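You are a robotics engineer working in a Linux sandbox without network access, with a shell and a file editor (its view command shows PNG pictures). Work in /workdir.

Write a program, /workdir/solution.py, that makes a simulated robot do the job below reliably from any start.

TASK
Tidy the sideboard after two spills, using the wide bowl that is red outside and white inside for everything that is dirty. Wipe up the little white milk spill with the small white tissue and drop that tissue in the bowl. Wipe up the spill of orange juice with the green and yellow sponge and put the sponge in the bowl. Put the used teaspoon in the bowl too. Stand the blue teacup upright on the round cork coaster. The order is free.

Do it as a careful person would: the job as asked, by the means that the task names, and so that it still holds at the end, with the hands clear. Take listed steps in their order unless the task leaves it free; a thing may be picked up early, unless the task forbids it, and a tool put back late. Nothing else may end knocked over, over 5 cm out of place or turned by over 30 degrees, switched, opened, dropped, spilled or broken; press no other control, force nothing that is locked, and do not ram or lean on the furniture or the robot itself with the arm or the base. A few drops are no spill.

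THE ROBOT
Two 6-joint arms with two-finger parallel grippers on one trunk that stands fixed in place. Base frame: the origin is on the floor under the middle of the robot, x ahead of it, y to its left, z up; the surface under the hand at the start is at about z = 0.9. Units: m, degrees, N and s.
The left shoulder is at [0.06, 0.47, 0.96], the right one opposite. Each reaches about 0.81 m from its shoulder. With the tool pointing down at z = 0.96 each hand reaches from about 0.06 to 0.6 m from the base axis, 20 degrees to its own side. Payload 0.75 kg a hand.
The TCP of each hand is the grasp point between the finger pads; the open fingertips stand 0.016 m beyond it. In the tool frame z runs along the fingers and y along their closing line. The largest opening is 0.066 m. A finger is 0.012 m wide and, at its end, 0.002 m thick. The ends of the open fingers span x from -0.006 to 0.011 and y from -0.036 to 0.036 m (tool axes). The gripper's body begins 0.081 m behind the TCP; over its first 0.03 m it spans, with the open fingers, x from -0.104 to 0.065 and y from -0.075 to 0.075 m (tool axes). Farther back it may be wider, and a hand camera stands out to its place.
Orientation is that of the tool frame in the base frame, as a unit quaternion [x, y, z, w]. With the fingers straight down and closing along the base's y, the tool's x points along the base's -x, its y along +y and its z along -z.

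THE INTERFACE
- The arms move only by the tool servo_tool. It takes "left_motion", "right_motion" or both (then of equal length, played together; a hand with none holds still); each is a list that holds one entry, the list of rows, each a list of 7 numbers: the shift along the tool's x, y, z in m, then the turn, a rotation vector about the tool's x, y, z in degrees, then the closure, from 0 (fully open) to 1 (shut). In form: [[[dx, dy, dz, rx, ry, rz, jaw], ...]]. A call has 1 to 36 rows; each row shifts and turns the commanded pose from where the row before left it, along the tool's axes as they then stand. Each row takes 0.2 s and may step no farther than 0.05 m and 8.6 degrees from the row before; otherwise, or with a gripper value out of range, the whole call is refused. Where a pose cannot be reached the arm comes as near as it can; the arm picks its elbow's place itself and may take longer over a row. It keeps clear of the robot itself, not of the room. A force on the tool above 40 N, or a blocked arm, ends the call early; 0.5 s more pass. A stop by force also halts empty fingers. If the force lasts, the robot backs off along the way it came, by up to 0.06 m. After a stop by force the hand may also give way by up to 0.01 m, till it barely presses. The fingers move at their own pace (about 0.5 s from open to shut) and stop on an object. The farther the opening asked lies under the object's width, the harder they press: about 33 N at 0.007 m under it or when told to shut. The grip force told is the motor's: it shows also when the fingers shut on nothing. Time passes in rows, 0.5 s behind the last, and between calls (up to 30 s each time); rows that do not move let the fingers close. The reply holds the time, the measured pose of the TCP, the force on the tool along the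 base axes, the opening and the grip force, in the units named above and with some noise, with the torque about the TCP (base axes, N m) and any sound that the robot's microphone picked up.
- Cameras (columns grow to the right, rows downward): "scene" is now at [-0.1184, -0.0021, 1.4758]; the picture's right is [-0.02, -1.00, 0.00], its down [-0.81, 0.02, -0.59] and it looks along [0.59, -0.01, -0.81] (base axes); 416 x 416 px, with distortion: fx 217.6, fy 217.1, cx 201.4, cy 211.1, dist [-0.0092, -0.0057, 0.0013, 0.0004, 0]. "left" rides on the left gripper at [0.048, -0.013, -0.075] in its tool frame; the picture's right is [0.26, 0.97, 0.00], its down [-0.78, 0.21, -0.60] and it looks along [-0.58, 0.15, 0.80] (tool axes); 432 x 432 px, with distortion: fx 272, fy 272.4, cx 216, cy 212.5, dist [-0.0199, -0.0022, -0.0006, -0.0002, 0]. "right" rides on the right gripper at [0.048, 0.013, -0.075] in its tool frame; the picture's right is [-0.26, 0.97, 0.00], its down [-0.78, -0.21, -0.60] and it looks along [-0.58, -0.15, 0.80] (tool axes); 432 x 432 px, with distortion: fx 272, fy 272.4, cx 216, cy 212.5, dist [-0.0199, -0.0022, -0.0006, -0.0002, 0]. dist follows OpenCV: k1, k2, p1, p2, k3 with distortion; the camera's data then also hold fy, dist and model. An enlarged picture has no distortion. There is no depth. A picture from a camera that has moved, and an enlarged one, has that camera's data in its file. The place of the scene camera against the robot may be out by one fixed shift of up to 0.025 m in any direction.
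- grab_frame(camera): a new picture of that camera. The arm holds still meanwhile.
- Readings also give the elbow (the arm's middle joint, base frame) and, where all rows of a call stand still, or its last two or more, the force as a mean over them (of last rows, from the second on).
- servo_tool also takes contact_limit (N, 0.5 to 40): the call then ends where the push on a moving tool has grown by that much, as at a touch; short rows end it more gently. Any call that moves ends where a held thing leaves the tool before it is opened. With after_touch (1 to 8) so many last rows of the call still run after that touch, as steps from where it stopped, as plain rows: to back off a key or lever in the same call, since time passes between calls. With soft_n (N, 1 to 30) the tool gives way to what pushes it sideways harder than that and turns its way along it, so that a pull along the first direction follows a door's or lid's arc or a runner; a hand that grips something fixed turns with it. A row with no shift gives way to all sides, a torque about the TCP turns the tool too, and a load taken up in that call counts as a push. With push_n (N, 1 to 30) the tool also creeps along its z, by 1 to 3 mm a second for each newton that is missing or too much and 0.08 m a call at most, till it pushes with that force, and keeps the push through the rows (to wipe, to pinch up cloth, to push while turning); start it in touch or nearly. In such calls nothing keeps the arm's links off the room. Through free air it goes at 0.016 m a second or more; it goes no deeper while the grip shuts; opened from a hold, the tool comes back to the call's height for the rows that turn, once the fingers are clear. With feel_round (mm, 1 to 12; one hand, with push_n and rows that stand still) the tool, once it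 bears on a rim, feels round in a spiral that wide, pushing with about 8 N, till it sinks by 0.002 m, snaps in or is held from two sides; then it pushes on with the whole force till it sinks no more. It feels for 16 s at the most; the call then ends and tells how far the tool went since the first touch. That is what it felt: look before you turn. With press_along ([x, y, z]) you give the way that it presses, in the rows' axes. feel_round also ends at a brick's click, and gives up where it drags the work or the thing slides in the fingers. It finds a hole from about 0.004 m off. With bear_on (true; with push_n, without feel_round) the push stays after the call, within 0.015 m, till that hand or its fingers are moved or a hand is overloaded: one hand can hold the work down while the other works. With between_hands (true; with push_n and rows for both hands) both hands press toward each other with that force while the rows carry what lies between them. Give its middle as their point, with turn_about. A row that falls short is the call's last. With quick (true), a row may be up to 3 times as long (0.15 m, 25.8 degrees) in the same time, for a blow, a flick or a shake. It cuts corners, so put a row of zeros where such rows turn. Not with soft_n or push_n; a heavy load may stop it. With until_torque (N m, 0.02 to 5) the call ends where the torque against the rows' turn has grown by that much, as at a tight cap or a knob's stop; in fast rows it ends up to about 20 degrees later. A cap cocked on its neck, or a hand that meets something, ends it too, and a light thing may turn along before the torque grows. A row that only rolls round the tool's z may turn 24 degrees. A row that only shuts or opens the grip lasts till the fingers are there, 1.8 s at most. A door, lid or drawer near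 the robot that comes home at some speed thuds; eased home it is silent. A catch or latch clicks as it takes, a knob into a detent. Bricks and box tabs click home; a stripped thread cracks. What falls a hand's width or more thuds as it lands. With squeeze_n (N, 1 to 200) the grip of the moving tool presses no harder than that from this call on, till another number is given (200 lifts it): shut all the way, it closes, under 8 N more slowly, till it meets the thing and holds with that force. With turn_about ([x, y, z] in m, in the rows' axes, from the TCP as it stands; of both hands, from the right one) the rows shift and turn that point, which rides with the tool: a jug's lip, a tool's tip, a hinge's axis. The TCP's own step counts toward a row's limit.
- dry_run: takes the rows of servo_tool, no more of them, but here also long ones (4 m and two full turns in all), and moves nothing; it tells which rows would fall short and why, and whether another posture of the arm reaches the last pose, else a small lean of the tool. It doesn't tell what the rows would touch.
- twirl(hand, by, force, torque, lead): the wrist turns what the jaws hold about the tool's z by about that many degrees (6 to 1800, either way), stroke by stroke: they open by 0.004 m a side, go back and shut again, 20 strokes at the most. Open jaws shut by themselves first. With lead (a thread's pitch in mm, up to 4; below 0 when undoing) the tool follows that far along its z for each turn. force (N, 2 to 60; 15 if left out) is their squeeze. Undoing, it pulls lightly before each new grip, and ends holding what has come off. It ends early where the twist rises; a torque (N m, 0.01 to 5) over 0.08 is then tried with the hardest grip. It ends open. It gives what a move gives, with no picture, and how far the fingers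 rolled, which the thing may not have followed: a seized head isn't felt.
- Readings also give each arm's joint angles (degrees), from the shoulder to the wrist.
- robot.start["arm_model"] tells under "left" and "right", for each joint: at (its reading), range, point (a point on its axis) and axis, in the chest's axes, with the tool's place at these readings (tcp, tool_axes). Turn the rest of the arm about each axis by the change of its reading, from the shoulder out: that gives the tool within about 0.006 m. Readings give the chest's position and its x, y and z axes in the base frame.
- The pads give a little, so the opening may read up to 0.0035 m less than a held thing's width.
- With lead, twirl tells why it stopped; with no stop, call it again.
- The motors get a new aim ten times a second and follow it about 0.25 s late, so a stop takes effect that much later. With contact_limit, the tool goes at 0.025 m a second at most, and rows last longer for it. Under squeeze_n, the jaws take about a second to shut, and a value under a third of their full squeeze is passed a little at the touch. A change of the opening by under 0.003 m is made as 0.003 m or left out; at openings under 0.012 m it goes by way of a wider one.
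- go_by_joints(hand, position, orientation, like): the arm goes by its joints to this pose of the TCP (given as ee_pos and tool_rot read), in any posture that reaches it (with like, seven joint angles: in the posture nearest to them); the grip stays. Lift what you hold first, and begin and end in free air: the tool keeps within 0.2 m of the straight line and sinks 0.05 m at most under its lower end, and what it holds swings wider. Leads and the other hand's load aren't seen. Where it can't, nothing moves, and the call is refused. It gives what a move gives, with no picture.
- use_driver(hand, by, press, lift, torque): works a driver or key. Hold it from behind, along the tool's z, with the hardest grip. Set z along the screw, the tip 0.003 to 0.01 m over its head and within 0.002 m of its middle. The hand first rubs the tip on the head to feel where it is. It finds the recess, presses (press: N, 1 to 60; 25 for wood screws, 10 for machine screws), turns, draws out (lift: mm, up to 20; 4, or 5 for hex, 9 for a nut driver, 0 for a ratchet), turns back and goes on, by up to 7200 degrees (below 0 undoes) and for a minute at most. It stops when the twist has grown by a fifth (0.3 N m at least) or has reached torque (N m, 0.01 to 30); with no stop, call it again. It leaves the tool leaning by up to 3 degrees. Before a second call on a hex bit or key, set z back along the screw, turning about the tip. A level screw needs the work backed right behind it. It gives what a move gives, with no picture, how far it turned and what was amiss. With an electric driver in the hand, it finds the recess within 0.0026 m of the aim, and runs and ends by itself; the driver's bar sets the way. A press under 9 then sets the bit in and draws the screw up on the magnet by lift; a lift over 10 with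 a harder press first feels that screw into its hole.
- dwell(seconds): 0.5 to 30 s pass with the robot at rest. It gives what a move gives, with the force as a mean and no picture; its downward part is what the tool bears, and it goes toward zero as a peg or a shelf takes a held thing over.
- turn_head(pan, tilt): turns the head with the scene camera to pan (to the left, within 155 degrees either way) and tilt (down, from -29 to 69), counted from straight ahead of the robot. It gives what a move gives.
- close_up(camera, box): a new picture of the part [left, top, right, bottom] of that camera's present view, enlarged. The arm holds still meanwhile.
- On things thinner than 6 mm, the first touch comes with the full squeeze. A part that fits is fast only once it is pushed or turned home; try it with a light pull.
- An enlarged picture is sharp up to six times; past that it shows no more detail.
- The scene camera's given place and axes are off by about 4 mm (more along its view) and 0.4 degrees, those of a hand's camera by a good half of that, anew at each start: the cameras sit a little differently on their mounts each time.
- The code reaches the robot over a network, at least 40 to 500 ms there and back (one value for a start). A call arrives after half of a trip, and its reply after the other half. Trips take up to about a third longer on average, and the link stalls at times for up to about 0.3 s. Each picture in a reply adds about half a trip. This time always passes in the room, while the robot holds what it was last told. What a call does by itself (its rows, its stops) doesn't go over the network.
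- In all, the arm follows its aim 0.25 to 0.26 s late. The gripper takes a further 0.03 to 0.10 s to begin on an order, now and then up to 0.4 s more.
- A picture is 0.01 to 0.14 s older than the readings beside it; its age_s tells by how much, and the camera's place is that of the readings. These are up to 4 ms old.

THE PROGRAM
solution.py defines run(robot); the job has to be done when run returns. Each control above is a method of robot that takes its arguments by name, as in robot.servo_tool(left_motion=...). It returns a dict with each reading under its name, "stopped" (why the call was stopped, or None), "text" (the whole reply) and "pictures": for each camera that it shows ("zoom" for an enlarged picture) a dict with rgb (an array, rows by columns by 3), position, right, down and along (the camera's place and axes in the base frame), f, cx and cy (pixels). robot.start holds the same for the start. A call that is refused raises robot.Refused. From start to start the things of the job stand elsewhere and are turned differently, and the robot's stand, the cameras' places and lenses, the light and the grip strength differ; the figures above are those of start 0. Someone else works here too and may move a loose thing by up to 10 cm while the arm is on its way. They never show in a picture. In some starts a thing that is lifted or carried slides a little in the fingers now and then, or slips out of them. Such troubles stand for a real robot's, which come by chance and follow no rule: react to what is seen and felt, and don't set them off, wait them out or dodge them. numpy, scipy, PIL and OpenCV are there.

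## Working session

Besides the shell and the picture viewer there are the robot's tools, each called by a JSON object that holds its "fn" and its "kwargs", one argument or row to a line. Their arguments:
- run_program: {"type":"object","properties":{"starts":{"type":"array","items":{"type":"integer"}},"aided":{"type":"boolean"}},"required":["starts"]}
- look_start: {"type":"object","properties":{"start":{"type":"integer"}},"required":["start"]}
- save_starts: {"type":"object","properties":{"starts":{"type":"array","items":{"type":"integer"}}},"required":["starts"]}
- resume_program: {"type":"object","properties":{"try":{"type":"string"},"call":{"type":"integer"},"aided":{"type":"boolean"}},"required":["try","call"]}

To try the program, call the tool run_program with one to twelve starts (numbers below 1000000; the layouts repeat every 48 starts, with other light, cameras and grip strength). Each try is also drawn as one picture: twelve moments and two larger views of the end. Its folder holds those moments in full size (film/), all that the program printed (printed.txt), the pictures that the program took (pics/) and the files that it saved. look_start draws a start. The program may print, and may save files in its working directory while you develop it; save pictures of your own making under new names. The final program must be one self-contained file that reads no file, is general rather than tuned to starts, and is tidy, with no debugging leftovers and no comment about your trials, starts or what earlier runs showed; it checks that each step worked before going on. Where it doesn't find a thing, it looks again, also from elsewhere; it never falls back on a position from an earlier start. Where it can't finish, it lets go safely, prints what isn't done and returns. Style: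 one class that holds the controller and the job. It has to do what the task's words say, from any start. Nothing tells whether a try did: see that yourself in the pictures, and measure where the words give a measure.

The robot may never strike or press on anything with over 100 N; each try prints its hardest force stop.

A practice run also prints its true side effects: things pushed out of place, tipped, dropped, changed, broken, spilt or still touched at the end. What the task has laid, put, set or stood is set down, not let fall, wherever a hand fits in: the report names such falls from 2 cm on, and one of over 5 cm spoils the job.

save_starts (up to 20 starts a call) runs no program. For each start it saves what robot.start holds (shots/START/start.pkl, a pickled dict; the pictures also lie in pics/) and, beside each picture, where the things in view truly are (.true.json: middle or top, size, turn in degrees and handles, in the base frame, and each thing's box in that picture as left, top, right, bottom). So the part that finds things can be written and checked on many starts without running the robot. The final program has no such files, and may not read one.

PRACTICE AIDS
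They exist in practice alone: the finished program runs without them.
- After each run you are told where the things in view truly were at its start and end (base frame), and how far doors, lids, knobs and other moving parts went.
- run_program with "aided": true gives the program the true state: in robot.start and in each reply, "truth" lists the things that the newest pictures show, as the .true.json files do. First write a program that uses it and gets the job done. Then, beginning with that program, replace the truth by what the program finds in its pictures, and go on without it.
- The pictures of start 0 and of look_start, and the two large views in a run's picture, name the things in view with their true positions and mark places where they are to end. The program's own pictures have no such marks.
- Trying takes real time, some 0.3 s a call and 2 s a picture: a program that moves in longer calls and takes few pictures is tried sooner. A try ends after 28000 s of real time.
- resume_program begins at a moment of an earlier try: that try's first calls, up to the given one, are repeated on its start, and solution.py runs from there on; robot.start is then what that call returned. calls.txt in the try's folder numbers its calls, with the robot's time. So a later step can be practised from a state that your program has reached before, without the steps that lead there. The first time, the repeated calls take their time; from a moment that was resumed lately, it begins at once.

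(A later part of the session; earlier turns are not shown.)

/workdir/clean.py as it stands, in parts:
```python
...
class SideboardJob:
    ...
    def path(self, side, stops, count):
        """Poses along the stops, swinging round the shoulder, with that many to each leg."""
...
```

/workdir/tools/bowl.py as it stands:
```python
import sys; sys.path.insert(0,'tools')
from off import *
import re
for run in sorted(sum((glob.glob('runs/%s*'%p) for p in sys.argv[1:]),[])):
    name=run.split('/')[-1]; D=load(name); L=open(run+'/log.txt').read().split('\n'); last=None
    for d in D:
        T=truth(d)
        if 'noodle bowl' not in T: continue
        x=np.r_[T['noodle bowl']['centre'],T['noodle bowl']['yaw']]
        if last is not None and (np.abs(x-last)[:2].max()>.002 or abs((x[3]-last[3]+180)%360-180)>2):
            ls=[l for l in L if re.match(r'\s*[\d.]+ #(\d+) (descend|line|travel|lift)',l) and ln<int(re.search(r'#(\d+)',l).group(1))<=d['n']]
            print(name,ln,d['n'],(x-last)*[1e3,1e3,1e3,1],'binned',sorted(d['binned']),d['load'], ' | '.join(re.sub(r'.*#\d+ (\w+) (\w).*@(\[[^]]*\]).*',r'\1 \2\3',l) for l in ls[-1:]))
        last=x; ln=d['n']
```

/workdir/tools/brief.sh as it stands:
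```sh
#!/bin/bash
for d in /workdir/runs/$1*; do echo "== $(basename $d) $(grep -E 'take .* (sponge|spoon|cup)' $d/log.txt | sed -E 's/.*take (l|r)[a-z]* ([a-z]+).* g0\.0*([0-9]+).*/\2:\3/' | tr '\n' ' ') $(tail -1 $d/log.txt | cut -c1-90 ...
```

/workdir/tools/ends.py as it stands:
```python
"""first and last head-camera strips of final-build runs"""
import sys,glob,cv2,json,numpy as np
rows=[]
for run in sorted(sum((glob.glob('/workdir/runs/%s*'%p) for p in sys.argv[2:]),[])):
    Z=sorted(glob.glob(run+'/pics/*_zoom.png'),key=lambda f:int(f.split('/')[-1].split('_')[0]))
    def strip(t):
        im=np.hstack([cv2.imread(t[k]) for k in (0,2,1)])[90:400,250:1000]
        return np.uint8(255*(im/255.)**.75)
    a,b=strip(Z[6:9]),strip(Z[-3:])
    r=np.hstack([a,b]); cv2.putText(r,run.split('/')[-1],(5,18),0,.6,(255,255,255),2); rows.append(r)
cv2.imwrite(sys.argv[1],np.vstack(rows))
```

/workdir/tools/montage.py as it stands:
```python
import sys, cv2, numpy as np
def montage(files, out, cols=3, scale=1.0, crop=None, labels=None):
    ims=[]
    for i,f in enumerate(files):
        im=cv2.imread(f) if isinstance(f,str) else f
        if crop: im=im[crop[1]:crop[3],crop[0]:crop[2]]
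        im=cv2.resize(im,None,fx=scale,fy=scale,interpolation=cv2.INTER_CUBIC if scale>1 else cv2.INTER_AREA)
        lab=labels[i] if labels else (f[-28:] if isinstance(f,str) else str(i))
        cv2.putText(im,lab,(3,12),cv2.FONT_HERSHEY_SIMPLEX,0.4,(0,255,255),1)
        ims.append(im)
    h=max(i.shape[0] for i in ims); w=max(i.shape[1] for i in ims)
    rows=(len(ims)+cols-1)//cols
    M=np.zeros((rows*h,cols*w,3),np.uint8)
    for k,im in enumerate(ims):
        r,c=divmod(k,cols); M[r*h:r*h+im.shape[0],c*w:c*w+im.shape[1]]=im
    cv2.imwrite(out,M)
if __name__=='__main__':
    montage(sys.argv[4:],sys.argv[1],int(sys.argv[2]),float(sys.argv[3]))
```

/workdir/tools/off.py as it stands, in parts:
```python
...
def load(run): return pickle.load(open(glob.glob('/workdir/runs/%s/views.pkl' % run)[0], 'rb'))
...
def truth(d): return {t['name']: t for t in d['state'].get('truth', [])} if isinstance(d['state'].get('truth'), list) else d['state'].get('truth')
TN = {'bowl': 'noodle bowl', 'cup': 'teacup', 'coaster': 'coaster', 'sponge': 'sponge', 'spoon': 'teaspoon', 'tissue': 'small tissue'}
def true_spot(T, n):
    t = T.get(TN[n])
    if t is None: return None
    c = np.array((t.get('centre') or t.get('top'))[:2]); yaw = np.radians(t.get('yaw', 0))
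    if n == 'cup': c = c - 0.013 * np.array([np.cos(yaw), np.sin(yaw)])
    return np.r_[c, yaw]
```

View /tmp/c.png

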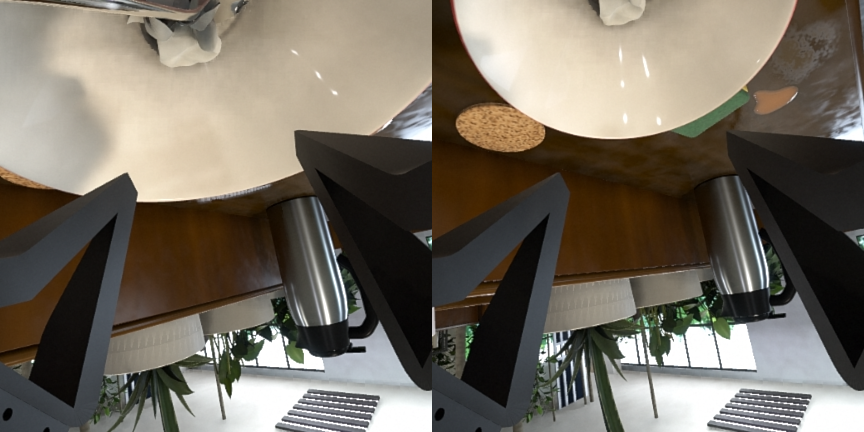

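{"fn": "run_program", "kwargs": {
  "starts": [976,978,979,981,982,983,985,987,988,989,992,994],
  "aided": true
}}

```text
start 976: the program ran to its end; ended at 517 s after 338 calls; force stops 0; side effects: none; picture: runs/048_start976/film.png
truly, at the start (base frame, m): small tissue middle [0.409, -0.083, 0.905], its own corners [[0.348, -0.063, 0.9], [0.39, -0.151, 0.9], [0.475, -0.113, 0.906], [0.429, -0.017, 0.9]], 92% lying open; noodle bowl middle [0.37, 0.09, 0.942], turned -90.0 degrees; teaspoon middle [0.585, 0.382, 0.907], turned 130.0 degrees; sponge middle [0.264, 0.26, 0.916]; teacup middle [0.355, -0.245, 0.931], turned -77.0 degrees; coaster top [0.553, 0.14, 0.906], turned 90.0 degrees; purple towel middle [0.578, -0.568, 1.111], its own corners [[0.589, -0.306, 0.903], [0.48, -0.881, 0.906], [0.689, -0.922, 1.101], [0.701, -0.26, 1.101]], 24% lying open; spare vacuum jug middle [0.595, -0.405, 1.067], turned 107.0 degrees; spare vacuum jug middle [0.595, -0.58, 1.067], turned 107.0 degrees; coaster middle [0.553, 0.14, 0.903], turned 90.0 degrees; spare vacuum jug middle [0.594, -0.755, 1.055], turned 107.0 degrees
truly, at the end (base frame, m): small tissue middle [0.35, 0.085, 0.921], its own corners [[0.335, 0.089, 0.919], [0.335, 0.051, 0.936], [0.356, 0.089, 0.941], [0.365, 0.123, 0.919]], 21% lying open; noodle bowl middle [0.37, 0.09, 0.942], turned -89.0 degrees; teaspoon middle [0.395, 0.102, 0.948], turned -139.0 degrees; sponge middle [0.399, 0.09, 0.971]; teacup middle [0.554, 0.131, 0.937], turned -80.0 degrees; water jug lid middle [0.552, 0.62, 1.226], turned to -0.0 degrees (shut 0.0, open 80.0); water jug middle [0.532, 0.624, 1.058], turned -11.0 degrees; purple towel middle [0.578, -0.568, 1.111], its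 own corners [[0.589, -0.306, 0.903], [0.48, -0.881, 0.906], [0.689, -0.922, 1.101], [0.701, -0.26, 1.101]], 24% lying open; spare vacuum jug middle [0.595, -0.58, 1.067], turned 107.0 degrees; spare vacuum jug middle [0.594, -0.755, 1.055], turned 107.0 degrees
truly, parts that move: water jug lid turns from 0 (shut) to 80 (open) degrees: -0 at the start, -0 to -0 on the way, -0 at the end; jug end drawer slides from 0 (shut) to 268 (open) mm: 0 at the start, 0 to 0 on the way, 0 at the end; centre drawer slides from 0 (shut) to 268 (open) mm: 0 at the start, 0 to 0 on the way, 0 at the end

start 978: the program ran to its end; ended at 437 s after 331 calls; force stops 0; side effects: none; picture: runs/048_start978/film.png
truly, at the start (base frame, m): small tissue middle [0.409, -0.083, 0.905], its own corners [[0.348, -0.063, 0.9], [0.39, -0.151, 0.9], [0.475, -0.113, 0.906], [0.429, -0.017, 0.9]], 92% lying open; noodle bowl middle [0.334, 0.081, 0.942], turned 89.0 degrees; teaspoon middle [0.491, 0.414, 0.907], turned 67.0 degrees; sponge middle [0.295, 0.262, 0.916]; teacup middle [0.381, -0.23, 0.931], turned 13.0 degrees; coaster top [0.529, 0.125, 0.906], turned -33.0 degrees; purple towel middle [0.578, -0.568, 1.111], its own corners [[0.589, -0.306, 0.903], [0.48, -0.881, 0.906], [0.689, -0.922, 1.101], [0.701, -0.26, 1.101]], 24% lying open; spare vacuum jug middle [0.595, -0.405, 1.067], turned 107.0 degrees; spare vacuum jug middle [0.595, -0.58, 1.067], turned 107.0 degrees; coaster middle [0.529, 0.125, 0.903], turned -33.0 degrees; spare vacuum jug middle [0.594, -0.755, 1.055], turned 107.0 degrees
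truly, at the end (base frame, m): small tissue middle [0.316, 0.062, 0.928], its own corners [[0.292, 0.058, 0.928], [0.336, 0.036, 0.929], [0.354, 0.056, 0.911], [0.306, 0.068, 0.92]], 22% lying open; noodle bowl middle [0.334, 0.081, 0.942], turned 88.0 degrees; teaspoon middle [0.361, 0.081, 0.947], turned -179.0 degrees; sponge middle [0.32, 0.069, 0.961]; teacup middle [0.539, 0.127, 0.937], turned 11.0 degrees; water jug lid middle [0.552, 0.62, 1.226], turned to -0.0 degrees (shut 0.0, open 80.0); water jug middle [0.532, 0.624, 1.058], turned -11.0 degrees; purple towel middle [0.578, -0.568, 1.111], its own corners [[0.589, -0.306, 0.903], [0.48, -0.881, 0.906], [0.689, -0.922, 1.101], [0.701, -0.26, 1.101]], 24% lying open; spare vacuum jug middle [0.594, -0.755, 1.055], turned 107.0 degrees; spare vacuum jug middle [0.595, -0.58, 1.067], turned 107.0 degrees
truly, parts that move: water jug lid turns from 0 (shut) to 80 (open) degrees: -0 at the start, -0 to -0 on the way, -0 at the end; jug end drawer slides from 0 (shut) to 268 (open) mm: 0 at the start, 0 to 0 on the way, 0 at the end; centre drawer slides from 0 (shut) to 268 (open) mm: 0 at the start, 0 to 0 on the way, 0 at the end

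start 979: the program ran to its end; ended at 418 s after 328 calls; force stops 0; side effects: none; picture: runs/048_start979/film.png
truly, at the start (base frame, m): small tissue middle [0.409, -0.133, 0.905], its own corners [[0.348, -0.113, 0.9], [0.39, -0.201, 0.9], [0.475, -0.163, 0.906], [0.429, -0.067, 0.9]], 92% lying open; noodle bowl middle [0.348, 0.042, 0.942], turned -95.0 degrees; teaspoon middle [0.548, 0.35, 0.907], turned -156.0 degrees; sponge middle [0.399, 0.21, 0.916]; teacup middle [0.276, -0.186, 0.931], turned -83.0 degrees; coaster top [0.56, 0.115, 0.906], turned 101.0 degrees; spare vacuum jug middle [0.595, -0.455, 1.067], turned 107.0 degrees; purple towel middle [0.578, -0.618, 1.111], its own corners [[0.589, -0.356, 0.903], [0.48, -0.931, 0.906], [0.689, -0.972, 1.101], [0.701, -0.31, 1.101]], 24% lying open; spare vacuum jug middle [0.595, -0.63, 1.067], turned 107.0 degrees; coaster middle [0.56, 0.115, 0.903], turned 101.0 degrees; spare vacuum jug middle [0.594, -0.805, 1.055], turned 107.0 degrees
truly, at the end (base frame, m): noodle bowl middle [0.348, 0.042, 0.942], turned -95.0 degrees; teaspoon middle [0.378, 0.031, 0.948], turned 139.0 degrees; sponge middle [0.352, 0.042, 0.955]; teacup middle [0.562, 0.102, 0.937], turned -66.0 degrees; water jug lid middle [0.552, 0.57, 1.226], turned to -0.0 degrees (shut 0.0, open 80.0); water jug middle [0.532, 0.574, 1.058], turned -11.0 degrees; purple towel middle [0.578, -0.618, 1.111], its own corners [[0.589, -0.356, 0.903], [0.48, -0.931, 0.906], [0.689, -0.972, 1.101], [0.701, -0.31, 1.101]], 24% lying open; spare vacuum jug middle [0.595, -0.63, 1.067], turned 107.0 degrees
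truly, parts that move: water jug lid turns from 0 (shut) to 80 (open) degrees: -0 at the start, -0 to -0 on the way, -0 at the end; jug end drawer slides from 0 (shut) to 268 (open) mm: 0 at the start, 0 to 0 on the way, 0 at the end; centre drawer slides from 0 (shut) to 268 (open) mm: 0 at the start, 0 to 0 on the way, 0 at the end

start 981: the program ran to its end; ended at 513 s after 336 calls; force stops 0; side effects: none; picture: runs/048_start981/film.png
truly, at the start (base frame, m): small tissue middle [0.459, -0.133, 0.905], its own corners [[0.398, -0.113, 0.9], [0.44, -0.201, 0.9], [0.525, -0.163, 0.906], [0.479, -0.067, 0.9]], 92% lying open; noodle bowl middle [0.42, 0.04, 0.942], turned -90.0 degrees; teaspoon middle [0.586, 0.357, 0.907], turned 87.0 degrees; sponge middle [0.443, 0.204, 0.916]; teacup middle [0.371, -0.279, 0.931], turned -13.0 degrees; coaster top [0.586, 0.093, 0.906], turned 87.0 degrees; spare vacuum jug middle [0.645, -0.455, 1.067], turned 107.0 degrees; purple towel middle [0.628, -0.618, 1.111], its own corners [[0.639, -0.356, 0.903], [0.53, -0.931, 0.906], [0.739, -0.972, 1.101], [0.751, -0.31, 1.101]], 24% lying open; spare vacuum jug middle [0.645, -0.63, 1.067], turned 107.0 degrees; coaster middle [0.586, 0.093, 0.903], turned 87.0 degrees
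truly, at the end (base frame, m): noodle bowl middle [0.42, 0.04, 0.942], turned -90.0 degrees; teaspoon middle [0.453, 0.022, 0.951], turned 149.0 degrees; sponge middle [0.42, 0.038, 0.955]; teacup middle [0.594, 0.092, 0.937], turned -20.0 degrees; water jug lid middle [0.602, 0.57, 1.226], turned to -0.0 degrees (shut 0.0, open 80.0); water jug middle [0.582, 0.574, 1.058], turned -11.0 degrees
truly, parts that move: water jug lid turns from 0 (shut) to 80 (open) degrees: -0 at the start, -0 to -0 on the way, -0 at the end; jug end drawer slides from 0 (shut) to 268 (open) mm: 0 at the start, 0 to 0 on the way, 0 at the end; centre drawer slides from 0 (shut) to 268 (open) mm: 0 at the start, 0 to 0 on the way, 0 at the end; towel end drawer slides from 0 (shut) to 268 (open) mm: 0 at the start, 0 to 0 on the way, 0 at the end

start 982: the program ran to its end; ended at 388 s after 298 calls; force stops 0; side effects: none; picture: runs/048_start982/film.png
truly, at the start (base frame, m): small tissue middle [0.409, -0.283, 0.905], its own corners [[0.348, -0.263, 0.9], [0.39, -0.351, 0.9], [0.475, -0.313, 0.906], [0.429, -0.217, 0.9]], 92% lying open; noodle bowl middle [0.37, -0.115, 0.942], turned 178.0 degrees; teaspoon middle [0.571, 0.066, 0.907], turned 68.0 degrees; sponge middle [0.319, 0.058, 0.916]; teacup middle [0.277, -0.393, 0.931], turned 113.0 degrees; coaster top [0.539, -0.096, 0.906], turned -94.0 degrees; water jug middle [0.533, 0.423, 1.058], turned -11.0 degrees; coaster middle [0.539, -0.096, 0.903], turned -94.0 degrees; centre drawer middle [0.404, -0.289, 0.748], slid to 0.0 (shut 0.0, open 0.268)
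truly, at the end (base frame, m): small tissue middle [0.37, -0.131, 0.927], its own corners [[0.35, -0.108, 0.917], [0.364, -0.128, 0.908], [0.413, -0.148, 0.94], [0.359, -0.117, 0.944]], 21% lying open; noodle bowl middle [0.369, -0.115, 0.942], turned 178.0 degrees; teaspoon middle [0.339, -0.121, 0.948], turned -7.0 degrees; sponge middle [0.378, -0.119, 0.957]; teacup middle [0.525, -0.09, 0.937], turned 140.0 degrees; purple towel middle [0.577, -0.768, 1.111], its own corners [[0.589, -0.506, 0.903], [0.48, -1.081, 0.906], [0.689, -1.122, 1.101], [0.701, -0.46, 1.101]], 24% lying open; spare vacuum jug middle [0.595, -0.605, 1.067], turned 107.0 degrees
truly, parts that move: centre drawer slides from 0 (shut) to 268 (open) mm: 0 at the start, 0 to 0 on the way, 0 at the end; jug end drawer slides from 0 (shut) to 268 (open) mm: 0 at the start, 0 to 0 on the way, 0 at the end; water jug lid turns from 0 (shut) to 80 (open) degrees: -0 at the start, -0 to -0 on the way, -0 at the end

start 983: the program ran to its end; ended at 562 s after 441 calls; force stops 0; side effects: none; picture: runs/048_start983/film.png
truly, at the start (base frame, m): small tissue middle [0.409, -0.133, 0.905], its own corners [[0.348, -0.113, 0.9], [0.39, -0.201, 0.9], [0.475, -0.163, 0.906], [0.429, -0.067, 0.9]], 92% lying open; noodle bowl middle [0.313, 0.052, 0.942], turned 178.0 degrees; teaspoon middle [0.544, 0.346, 0.907], turned 137.0 degrees; sponge middle [0.337, 0.214, 0.916]; teacup middle [0.292, -0.28, 0.931], turned 98.0 degrees; coaster top [0.587, 0.102, 0.906], turned 52.0 degrees; spare vacuum jug middle [0.595, -0.455, 1.067], turned 107.0 degrees; purple towel middle [0.578, -0.618, 1.111], its own corners [[0.589, -0.356, 0.903], [0.48, -0.931, 0.906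], [0.689, -0.972, 1.101], [0.701, -0.31, 1.101]], 24% lying open; spare vacuum jug middle [0.595, -0.63, 1.067], turned 107.0 degrees; coaster middle [0.587, 0.102, 0.903], turned 52.0 degrees; spare vacuum jug middle [0.594, -0.805, 1.055], turned 107.0 degrees
truly, at the end (base frame, m): noodle bowl middle [0.313, 0.052, 0.942], turned 178.0 degrees; teaspoon middle [0.338, 0.04, 0.949], turned 140.0 degrees; sponge middle [0.307, 0.054, 0.96]; teacup middle [0.57, 0.115, 0.937], turned 153.0 degrees; water jug lid middle [0.552, 0.57, 1.226], turned to -0.0 degrees (shut 0.0, open 80.0); water jug middle [0.532, 0.574, 1.058], turned -11.0 degrees; purple towel middle [0.578, -0.618, 1.111], its own corners [[0.589, -0.356, 0.903], [0.48, -0.931, 0.906], [0.689, -0.972, 1.101], [0.701, -0.31, 1.101]], 24% lying open; spare vacuum jug middle [0.595, -0.63, 1.067], turned 107.0 degrees
truly, parts that move: water jug lid turns from 0 (shut) to 80 (open) degrees: -0 at the start, -0 to -0 on the way, -0 at the end; jug end drawer slides from 0 (shut) to 268 (open) mm: 0 at the start, 0 to 0 on the way, 0 at the end; centre drawer slides from 0 (shut) to 268 (open) mm: 0 at the start, 0 to 0 on the way, 0 at the end; towel end drawer slides from 0 (shut) to 268 (open) mm: 0 at the start, 0 to 0 on the way, 0 at the end

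start 985: the program ran to its end; ended at 398 s after 314 calls; force stops 0; side effects: none; picture: runs/048_start985/film.png
truly, at the start (base frame, m): small tissue middle [0.409, 0.017, 0.905], its own corners [[0.348, 0.037, 0.9], [0.39, -0.051, 0.9], [0.475, -0.013, 0.906], [0.429, 0.083, 0.9]], 92% lying open; noodle bowl middle [0.36, 0.187, 0.942], turned -178.0 degrees; teaspoon middle [0.545, 0.524, 0.907], turned -45.0 degrees; sponge middle [0.344, 0.339, 0.916]; teacup middle [0.281, -0.064, 0.931], turned 82.0 degrees; coaster top [0.622, 0.238, 0.906], turned 84.0 degrees; purple towel middle [0.578, -0.468, 1.111], its own corners [[0.589, -0.206, 0.903], [0.48, -0.781, 0.906], [0.689, -0.822, 1.101], [0.701, -0.16, 1.101]], 24% lying open; spare vacuum jug middle [0.595, -0.48, 1.067], turned 107.0 degrees; spare vacuum jug middle [0.595, -0.305, 1.067], turned 107.0 degrees; spare vacuum jug middle [0.594, -0.655, 1.055], turned 107.0 degrees; coaster middle [0.622, 0.238, 0.903], turned 84.0 degrees; towel end drawer middle [0.404, -0.53, 0.748], slid to 0.0 (shut 0.0, open 0.268)
truly, at the end (base frame, m): small tissue middle [0.329, 0.158, 0.936], its own corners [[0.317, 0.177, 0.938], [0.323, 0.133, 0.958], [0.344, 0.145, 0.926], [0.355, 0.186, 0.925]], 16% lying open; noodle bowl middle [0.359, 0.188, 0.942], turned -177.0 degrees; teaspoon middle [0.314, 0.165, 0.951], turned 39.0 degrees; sponge middle [0.331, 0.161, 0.967]; teacup middle [0.616, 0.252, 0.937], turned 98.0 degrees; water jug lid middle [0.552, 0.72, 1.226], turned to -0.0 degrees (shut 0.0, open 80.0); water jug middle [0.532, 0.724, 1.058], turned -11.0 degrees; wooden serving board middle [0.25, -1.02, 0.909], turned -86.0 degrees; spare vacuum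 jug middle [0.594, -0.655, 1.055], turned 107.0 degrees
truly, parts that move: towel end drawer slides from 0 (shut) to 268 (open) mm: 0 at the start, 0 to 0 on the way, 0 at the end; water jug lid turns from 0 (shut) to 80 (open) degrees: -0 at the start, -0 to -0 on the way, -0 at the end; jug end drawer slides from 0 (shut) to 268 (open) mm: 0 at the start, 0 to 0 on the way, 0 at the end; centre drawer slides from 0 (shut) to 268 (open) mm: 0 at the start, 0 to 0 on the way, 0 at the end

start 987: the program ran to its end; ended at 470 s after 325 calls; force stops 0; side effects: none; picture: runs/048_start987/film.png
truly, at the start (base frame, m): small tissue middle [0.409, -0.183, 0.905], its own corners [[0.348, -0.163, 0.9], [0.39, -0.251, 0.9], [0.475, -0.213, 0.906], [0.429, -0.117, 0.9]], 92% lying open; noodle bowl middle [0.37, -0.01, 0.942], turned -90.0 degrees; teaspoon middle [0.473, 0.312, 0.907], turned -176.0 degrees; sponge middle [0.437, 0.184, 0.916]; teacup middle [0.284, -0.341, 0.931], turned -37.0 degrees; coaster top [0.585, 0.105, 0.906], turned 78.0 degrees; coaster middle [0.585, 0.105, 0.903], turned 78.0 degrees
truly, at the end (base frame, m): small tissue middle [0.352, -0.005, 0.918], its own corners [[0.331, 0.013, 0.926], [0.37, -0.043, 0.916], [0.389, 0.001, 0.938], [0.354, 0.003, 0.915]], 22% lying open; noodle bowl middle [0.37, -0.01, 0.942], turned -90.0 degrees; teaspoon middle [0.38, -0.036, 0.947], turned 105.0 degrees; sponge middle [0.372, -0.007, 0.956]; teacup middle [0.593, 0.103, 0.937], turned 2.0 degrees; purple towel middle [0.578, -0.668, 1.111], its own corners [[0.589, -0.406, 0.903], [0.48, -0.981, 0.906], [0.689, -1.022, 1.101], [0.701, -0.36, 1.101]], 24% lying open; water jug lid middle [0.552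, 0.52, 1.226], turned to -0.0 degrees (shut 0.0, open 80.0); water jug middle [0.532, 0.524, 1.058], turned -11.0 degrees; spare vacuum jug middle [0.595, -0.68, 1.067], turned 107.0 degrees
truly, parts that move: water jug lid turns from 0 (shut) to 80 (open) degrees: -0 at the start, -0 to -0 on the way, -0 at the end; jug end drawer slides from 0 (shut) to 268 (open) mm: 0 at the start, 0 to 0 on the way, 0 at the end; centre drawer slides from 0 (shut) to 268 (open) mm: 0 at the start, 0 to 0 on the way, 0 at the end

start 988: the program ran to its end; ended at 555 s after 314 calls; force stops 0; side effects: none; picture: runs/048_start988/film.png
truly, at the start (base frame, m): small tissue middle [0.409, -0.183, 0.905], its own corners [[0.348, -0.163, 0.9], [0.39, -0.251, 0.9], [0.475, -0.213, 0.906], [0.429, -0.117, 0.9]], 92% lying open; noodle bowl middle [0.37, -0.01, 0.942], turned -90.0 degrees; teaspoon middle [0.612, 0.238, 0.907], turned -109.0 degrees; sponge middle [0.325, 0.15, 0.916]; teacup middle [0.292, -0.327, 0.931], turned -45.0 degrees; coaster top [0.552, 0.048, 0.906], turned -130.0 degrees; coaster middle [0.552, 0.048, 0.903], turned -130.0 degrees
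truly, at the end (base frame, m): small tissue middle [0.359, -0.006, 0.916], its own corners [[0.35, -0.031, 0.919], [0.368, -0.009, 0.934], [0.368, -0.044, 0.921], [0.36, -0.006, 0.908]], 21% lying open; noodle bowl middle [0.37, -0.01, 0.942], turned -90.0 degrees; teaspoon middle [0.418, -0.03, 0.956], turned 139.0 degrees; sponge middle [0.37, -0.014, 0.954]; teacup middle [0.57, 0.06, 0.937], turned 8.0 degrees; coaster top [0.552, 0.048, 0.906], turned -130.0 degrees; purple towel middle [0.577, -0.668, 1.111], its own corners [[0.589, -0.406, 0.903], [0.48, -0.981, 0.906], [0.689, -1.022, 1.101], [0.701, -0.36, 1.101]], 24% lying open; water jug lid middle [0.552, 0.52, 1.226], turned to -0.0 degrees (shut 0.0, open 80.0); water jug middle [0.533, 0.523, 1.058], turned -11.0 degrees; spare vacuum jug middle [0.595, -0.68, 1.067], turned 107.0 degrees
truly, parts that move: water jug lid turns from 0 (shut) to 80 (open) degrees: -0 at the start, -0 to -0 on the way, -0 at the end; jug end drawer slides from 0 (shut) to 268 (open) mm: 0 at the start, 0 to 0 on the way, 0 at the end; centre drawer slides from 0 (shut) to 268 (open) mm: 0 at the start, 0 to 0 on the way, 0 at the end; towel end drawer slides from 0 (shut) to 268 (open) mm: 0 at the start, 0 to 0 on the way, 0 at the end

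start 989: the program ran to its end; ended at 534 s after 365 calls; force stops 0; side effects: none; picture: runs/048_start989/film.png
truly, at the start (base frame, m): small tissue middle [0.409, -0.133, 0.905], its own corners [[0.348, -0.113, 0.9], [0.39, -0.201, 0.9], [0.475, -0.163, 0.906], [0.429, -0.067, 0.9]], 92% lying open; noodle bowl middle [0.37, 0.04, 0.942], turned -90.0 degrees; teaspoon middle [0.46, 0.205, 0.907], turned 4.0 degrees; sponge middle [0.272, 0.203, 0.916]; teacup middle [0.368, -0.276, 0.931], turned -37.0 degrees; coaster top [0.532, 0.074, 0.906], turned 2.0 degrees; coaster middle [0.532, 0.074, 0.903], turned 2.0 degrees; centre drawer middle [0.404, -0.139, 0.748], slid to 0.0 (shut 0.0, open 0.268)
truly, at the end (base frame, m): noodle bowl middle [0.37, 0.04, 0.942], turned -90.0 degrees; teaspoon middle [0.394, 0.024, 0.947], turned 151.0 degrees; sponge middle [0.365, 0.038, 0.959]; teacup middle [0.539, 0.07, 0.937], turned 26.0 degrees; water jug lid middle [0.552, 0.57, 1.226], turned to -0.0 degrees (shut 0.0, open 80.0); water jug middle [0.533, 0.573, 1.058], turned -11.0 degrees; purple towel middle [0.577, -0.618, 1.111], its own corners [[0.589, -0.356, 0.903], [0.48, -0.931, 0.906], [0.689, -0.972, 1.101], [0.701, -0.31, 1.101]], 24% lying open; spare vacuum jug middle [0.595, -0.63, 1.067], turned 107.0 degrees
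truly, parts that move: centre drawer slides from 0 (shut) to 268 (open) mm: 0 at the start, 0 to 0 on the way, 0 at the end; water jug lid turns from 0 (shut) to 80 (open) degrees: -0 at the start, -0 to -0 on the way, -0 at the end; jug end drawer slides from 0 (shut) to 268 (open) mm: 0 at the start, 0 to 0 on the way, 0 at the end; towel end drawer slides from 0 (shut) to 268 (open) mm: 0 at the start, 0 to 0 on the way, 0 at the end

start 992: the program ran to its end; ended at 430 s after 336 calls; force stops 0; side effects: none; picture: runs/048_start992/film.png
truly, at the start (base frame, m): small tissue middle [0.459, -0.083, 0.905], its own corners [[0.398, -0.063, 0.9], [0.44, -0.151, 0.9], [0.525, -0.113, 0.906], [0.479, -0.017, 0.9]], 92% lying open; noodle bowl middle [0.386, 0.087, 0.942], turned -3.0 degrees; teaspoon middle [0.635, 0.246, 0.907], turned -114.0 degrees; sponge middle [0.431, 0.244, 0.916]; teacup middle [0.357, -0.234, 0.931], turned -146.0 degrees; coaster top [0.596, 0.081, 0.906], turned -63.0 degrees; purple towel middle [0.628, -0.568, 1.111], its own corners [[0.639, -0.306, 0.903], [0.53, -0.881, 0.906], [0.739, -0.922, 1.101], [0.751, -0.26, 1.101]], 24% lying open; spare vacuum jug middle [0.645, -0.405, 1.067], turned 107.0 degrees; spare vacuum jug middle [0.645, -0.58, 1.067], turned 107.0 degrees; coaster middle [0.596, 0.081, 0.903], turned -63.0 degrees
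truly, at the end (base frame, m): small tissue middle [0.364, 0.086, 0.92], its own corners [[0.351, 0.102, 0.917], [0.358, 0.077, 0.909], [0.393, 0.065, 0.912], [0.352, 0.072, 0.938]], 13% lying open; noodle bowl middle [0.386, 0.087, 0.942], turned -3.0 degrees; teaspoon middle [0.36, 0.102, 0.945], turned -18.0 degrees; sponge middle [0.392, 0.082, 0.955]; teacup middle [0.594, 0.091, 0.937], turned 81.0 degrees; water jug lid middle [0.602, 0.62, 1.226], turned to -0.0 degrees (shut 0.0, open 80.0); water jug middle [0.582, 0.624, 1.058], turned -11.0 degrees
truly, parts that move: water jug lid turns from 0 (shut) to 80 (open) degrees: -0 at the start, -0 to -0 on the way, -0 at the end; jug end drawer slides from 0 (shut) to 268 (open) mm: 0 at the start, 0 to 0 on the way, 0 at the end; centre drawer slides from 0 (shut) to 268 (open) mm: 0 at the start, 0 to 0 on the way, 0 at the end; towel end drawer slides from 0 (shut) to 268 (open) mm: 0 at the start, 0 to 0 on the way, 0 at the end

start 994: the program ran to its end; ended at 369 s after 298 calls; force stops 0; side effects: none; picture: runs/048_start994/film.png
truly, at the start (base frame, m): small tissue middle [0.409, -0.183, 0.905], its own corners [[0.348, -0.163, 0.9], [0.39, -0.251, 0.9], [0.475, -0.213, 0.906], [0.429, -0.117, 0.9]], 92% lying open; noodle bowl middle [0.37, -0.01, 0.942], turned -90.0 degrees; teaspoon middle [0.561, 0.243, 0.907], turned -46.0 degrees; sponge middle [0.287, 0.158, 0.916]; teacup middle [0.317, -0.323, 0.931], turned -92.0 degrees; coaster top [0.545, -0.025, 0.906], turned 99.0 degrees; coaster middle [0.545, -0.025, 0.903], turned 99.0 degrees
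truly, at the end (base frame, m): small tissue middle [0.392, -0.016, 0.915], its own corners [[0.375, -0.018, 0.911], [0.391, -0.025, 0.933], [0.41, -0.012, 0.931], [0.38, 0.003, 0.913]], 17% lying open; noodle bowl middle [0.37, -0.01, 0.942], turned -90.0 degrees; teaspoon middle [0.345, 0.016, 0.951], turned -60.0 degrees; sponge middle [0.371, 0.01, 0.957]; teacup middle [0.532, -0.029, 0.937], turned -153.0 degrees; coaster top [0.545, -0.025, 0.906], turned 99.0 degrees; purple towel middle [0.577, -0.668, 1.111], its own corners [[0.589, -0.406, 0.903], [0.48, -0.981, 0.906], [0.689, -1.022, 1.101], [0.701, -0.36, 1.101]], 24% lying open; water jug lid middle [0.552, 0.52, 1.226], turned to -0.0 degrees (shut 0.0, open 80.0); water jug middle [0.533, 0.523, 1.058], turned -11.0 degrees; spare vacuum jug middle [0.595, -0.68, 1.067], turned 107.0 degrees
truly, parts that move: water jug lid turns from 0 (shut) to 80 (open) degrees: -0 at the start, -0 to -0 on the way, -0 at the end; jug end drawer slides from 0 (shut) to 268 (open) mm: 0 at the start, 0 to 0 on the way, 0 at the end; centre drawer slides from 0 (shut) to 268 (open) mm: 0 at the start, 0 to 0 on the way, 0 at the end
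```

```bash
cd /workdir && tools/brief.sh 048; python tools/bowl.py 048 | cut -c1-200; cat runs/048*/printed.txt; grep -h -E 'clinging|sponge_hooked' runs/048*/log.txt | sed -E 's/.*(clinging|sponge_hooked).*-> ([-A-Za-z0-9.]+).*/\2/' | tr '\n' ' '
cat > tools/final_truth.py <<'EOF'
"""last true places of the job's things in aided dev runs"""
import sys; sys.path.insert(0,'/workdir/tools')
from off import *
for run in sorted(sum((glob.glob('/workdir/runs/%s*'%p) for p in sys.argv[1:]),[])):
    D=load(run.split('/')[-1]); T={}
    for d in D: T.update(truth(d) or {})
    b=true_spot(T,'bowl')[:2]
    print(run.split('/')[-1],' '.join('%s r%.0f z%.3f'%(n,1e3*np.linalg.norm(true_spot(T,n)[:2]-b),T[TN[n]]['centre'][2]) for n in('spoon','tissue','sponge')),'cup off %.0f z%.3f'%(1e3*np.linalg.norm((true_spot(T,'cup')-true_spot(T,'coaster'))[:2]),T['teacup']['centre'][2]))
EOF
echo; python tools/final_truth.py 047 048; python tools/ends.py /tmp/ends.png 048
```

```text
== 048_start976 spoon:16 sponge:82 cup:39 cup:59  done ['spoon', 'tissue', 'sponge', 'cup'] ['juice', 'milk'] cpu 50
== 048_start978 spoon:57 sponge:84 cup:30 cup:46  done ['spoon', 'tissue', 'sponge', 'cup'] ['juice', 'milk'] cpu 47
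== 048_start979 spoon:15 sponge:78 cup:61  done ['spoon', 'tissue', 'sponge', 'cup'] ['juice', 'milk'] cpu 46
  89.5 #77 in_place  -> False spoon
 315.5 #247 residue juice -> arr(69, 2)
== 048_start981 spoon:49 sponge:95 cup:34 cup:80  done ['spoon', 'tissue', 'sponge', 'cup'] ['juice', 'milk'] cpu 51
== 048_start982 spoon:20 sponge:100 cup:48  done ['spoon', 'tissue', 'sponge', 'cup'] ['juice', 'milk'] cpu 39
== 048_start983 spoon:56 sponge:83 cup:36 cup:33 cup:33 cup:56  done ['spoon', 'tissue', 'sponge', 'cup'] ['juice', 'milk'] cpu 66
 101.5 #91 !! take: RuntimeError('the jaws have no firm hold of the spoon')
== 048_start985 spoon:52 sponge:76 cup:52  done ['spoon', 'tissue', 'sponge', 'cup'] ['juice', 'milk'] cpu 38
 342.7 #272 in_place  -> False cup
== 048_start987 spoon:57 sponge:81 cup:30 cup:62  done ['spoon', 'tissue', 'sponge', 'cup'] ['juice', 'milk'] cpu 49
== 048_start988 spoon:18 sponge:88 cup:70  done ['spoon', 'tissue', 'sponge', 'cup'] ['juice', 'milk'] cpu 45
== 048_start989 spoon:55 sponge:77 cup:24 cup:41  done ['spoon', 'tissue', 'sponge', 'cup'] ['juice', 'milk'] cpu 57
   stop: stopped in row 5 (left hand): the held thing left the tool; the commanded pose is now the measured one | ['stopped in row 5 (left hand): the held thing left the 
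 117.4 #89 !! lift: RuntimeError('the spoon slipped out of the hand')
== 048_start992 spoon:18 sponge:78 cup:24 cup:60  done ['spoon', 'tissue', 'sponge', 'cup'] ['juice', 'milk'] cpu 47
== 048_start994 spoon:62 sponge:104 cup:64  done ['spoon', 'tissue', 'sponge', 'cup'] ['juice', 'milk'] cpu 38
048_start982 94 102 [-5.  1.  4.  0.] binned [] {'left': 'spoon', 'right': None} descend l[0.339 -0.105 0.967 h-15 r-30 l20]
048_start982 102 110 [ 4. -1. -4.  0.] binned ['spoon'] {'left': None, 'right': None} travel l[0.171 0.659 1.155 h60 r-1 l-0]
-610.0 False -157.0 False -346.0 False -252.0 False -769.0 False -303.0 False -496.0 False -83.0 False -206.0 False -182.0 False -393.0 False -514.0 False 
047_start960 spoon r29 z0.949 tissue r10 z0.928 sponge r8 z0.958 cup off 10 z0.937
047_start962 spoon r27 z0.947 tissue r40 z0.929 sponge r9 z0.958 cup off 5 z0.937
047_start963 spoon r48 z0.951 tissue r25 z0.916 sponge r7 z0.956 cup off 9 z0.937
047_start966 spoon r44 z0.955 tissue r40 z0.930 sponge r14 z0.960 cup off 4 z0.937
047_start967 spoon r35 z0.951 tissue r23 z0.918 sponge r10 z0.959 cup off 2 z0.937
047_start968 spoon r31 z0.948 tissue r20 z0.917 sponge r5 z0.955 cup off 7 z0.937
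047_start970 spoon r28 z0.947 tissue r27 z0.926 sponge r22 z0.964 cup off 4 z0.937
047_start971 spoon r29 z0.947 tissue r21 z0.922 sponge r8 z0.956 cup off 7 z0.937
047_start972 spoon r36 z0.951 tissue r11 z0.926 sponge r3 z0.954 cup off 2 z0.937
047_start973 spoon r28 z0.947 tissue r13 z0.921 sponge r8 z0.956 cup off 13 z0.937
047_start974 spoon r34 z0.949 tissue r7 z0.928 sponge r2 z0.958 cup off 1 z0.937
047_start975 spoon r30 z0.948 tissue r24 z0.929 sponge r19 z0.964 cup off 5 z0.937
048_start976 spoon r28 z0.948 tissue r21 z0.921 sponge r29 z0.971 cup off 5 z0.937
048_start978 spoon r27 z0.947 tissue r26 z0.928 sponge r18 z0.961 cup off 3 z0.937
048_start979 spoon r32 z0.948 tissue r20 z0.930 sponge r4 z0.955 cup off 4 z0.937
048_start981 spoon r38 z0.951 tissue r34 z0.929 sponge r2 z0.955 cup off 5 z0.937
048_start982 spoon r31 z0.948 tissue r16 z0.927 sponge r10 z0.957 cup off 5 z0.937
048_start983 spoon r28 z0.949 tissue r12 z0.933 sponge r6 z0.960 cup off 4 z0.937
048_start985 spoon r51 z0.951 tissue r42 z0.936 sponge r39 z0.967 cup off 4 z0.937
048_start987 spoon r28 z0.947 tissue r19 z0.918 sponge r4 z0.956 cup off 6 z0.937
048_start988 spoon r52 z0.956 tissue r12 z0.916 sponge r4 z0.954 cup off 11 z0.937
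048_start989 spoon r29 z0.947 tissue r16 z0.928 sponge r5 z0.959 cup off 11 z0.937
048_start992 spoon r30 z0.945 tissue r22 z0.920 sponge r8 z0.955 cup off 5 z0.937
048_start994 spoon r36 z0.951 tissue r23 z0.915 sponge r20 z0.957 cup off 2 z0.937
```

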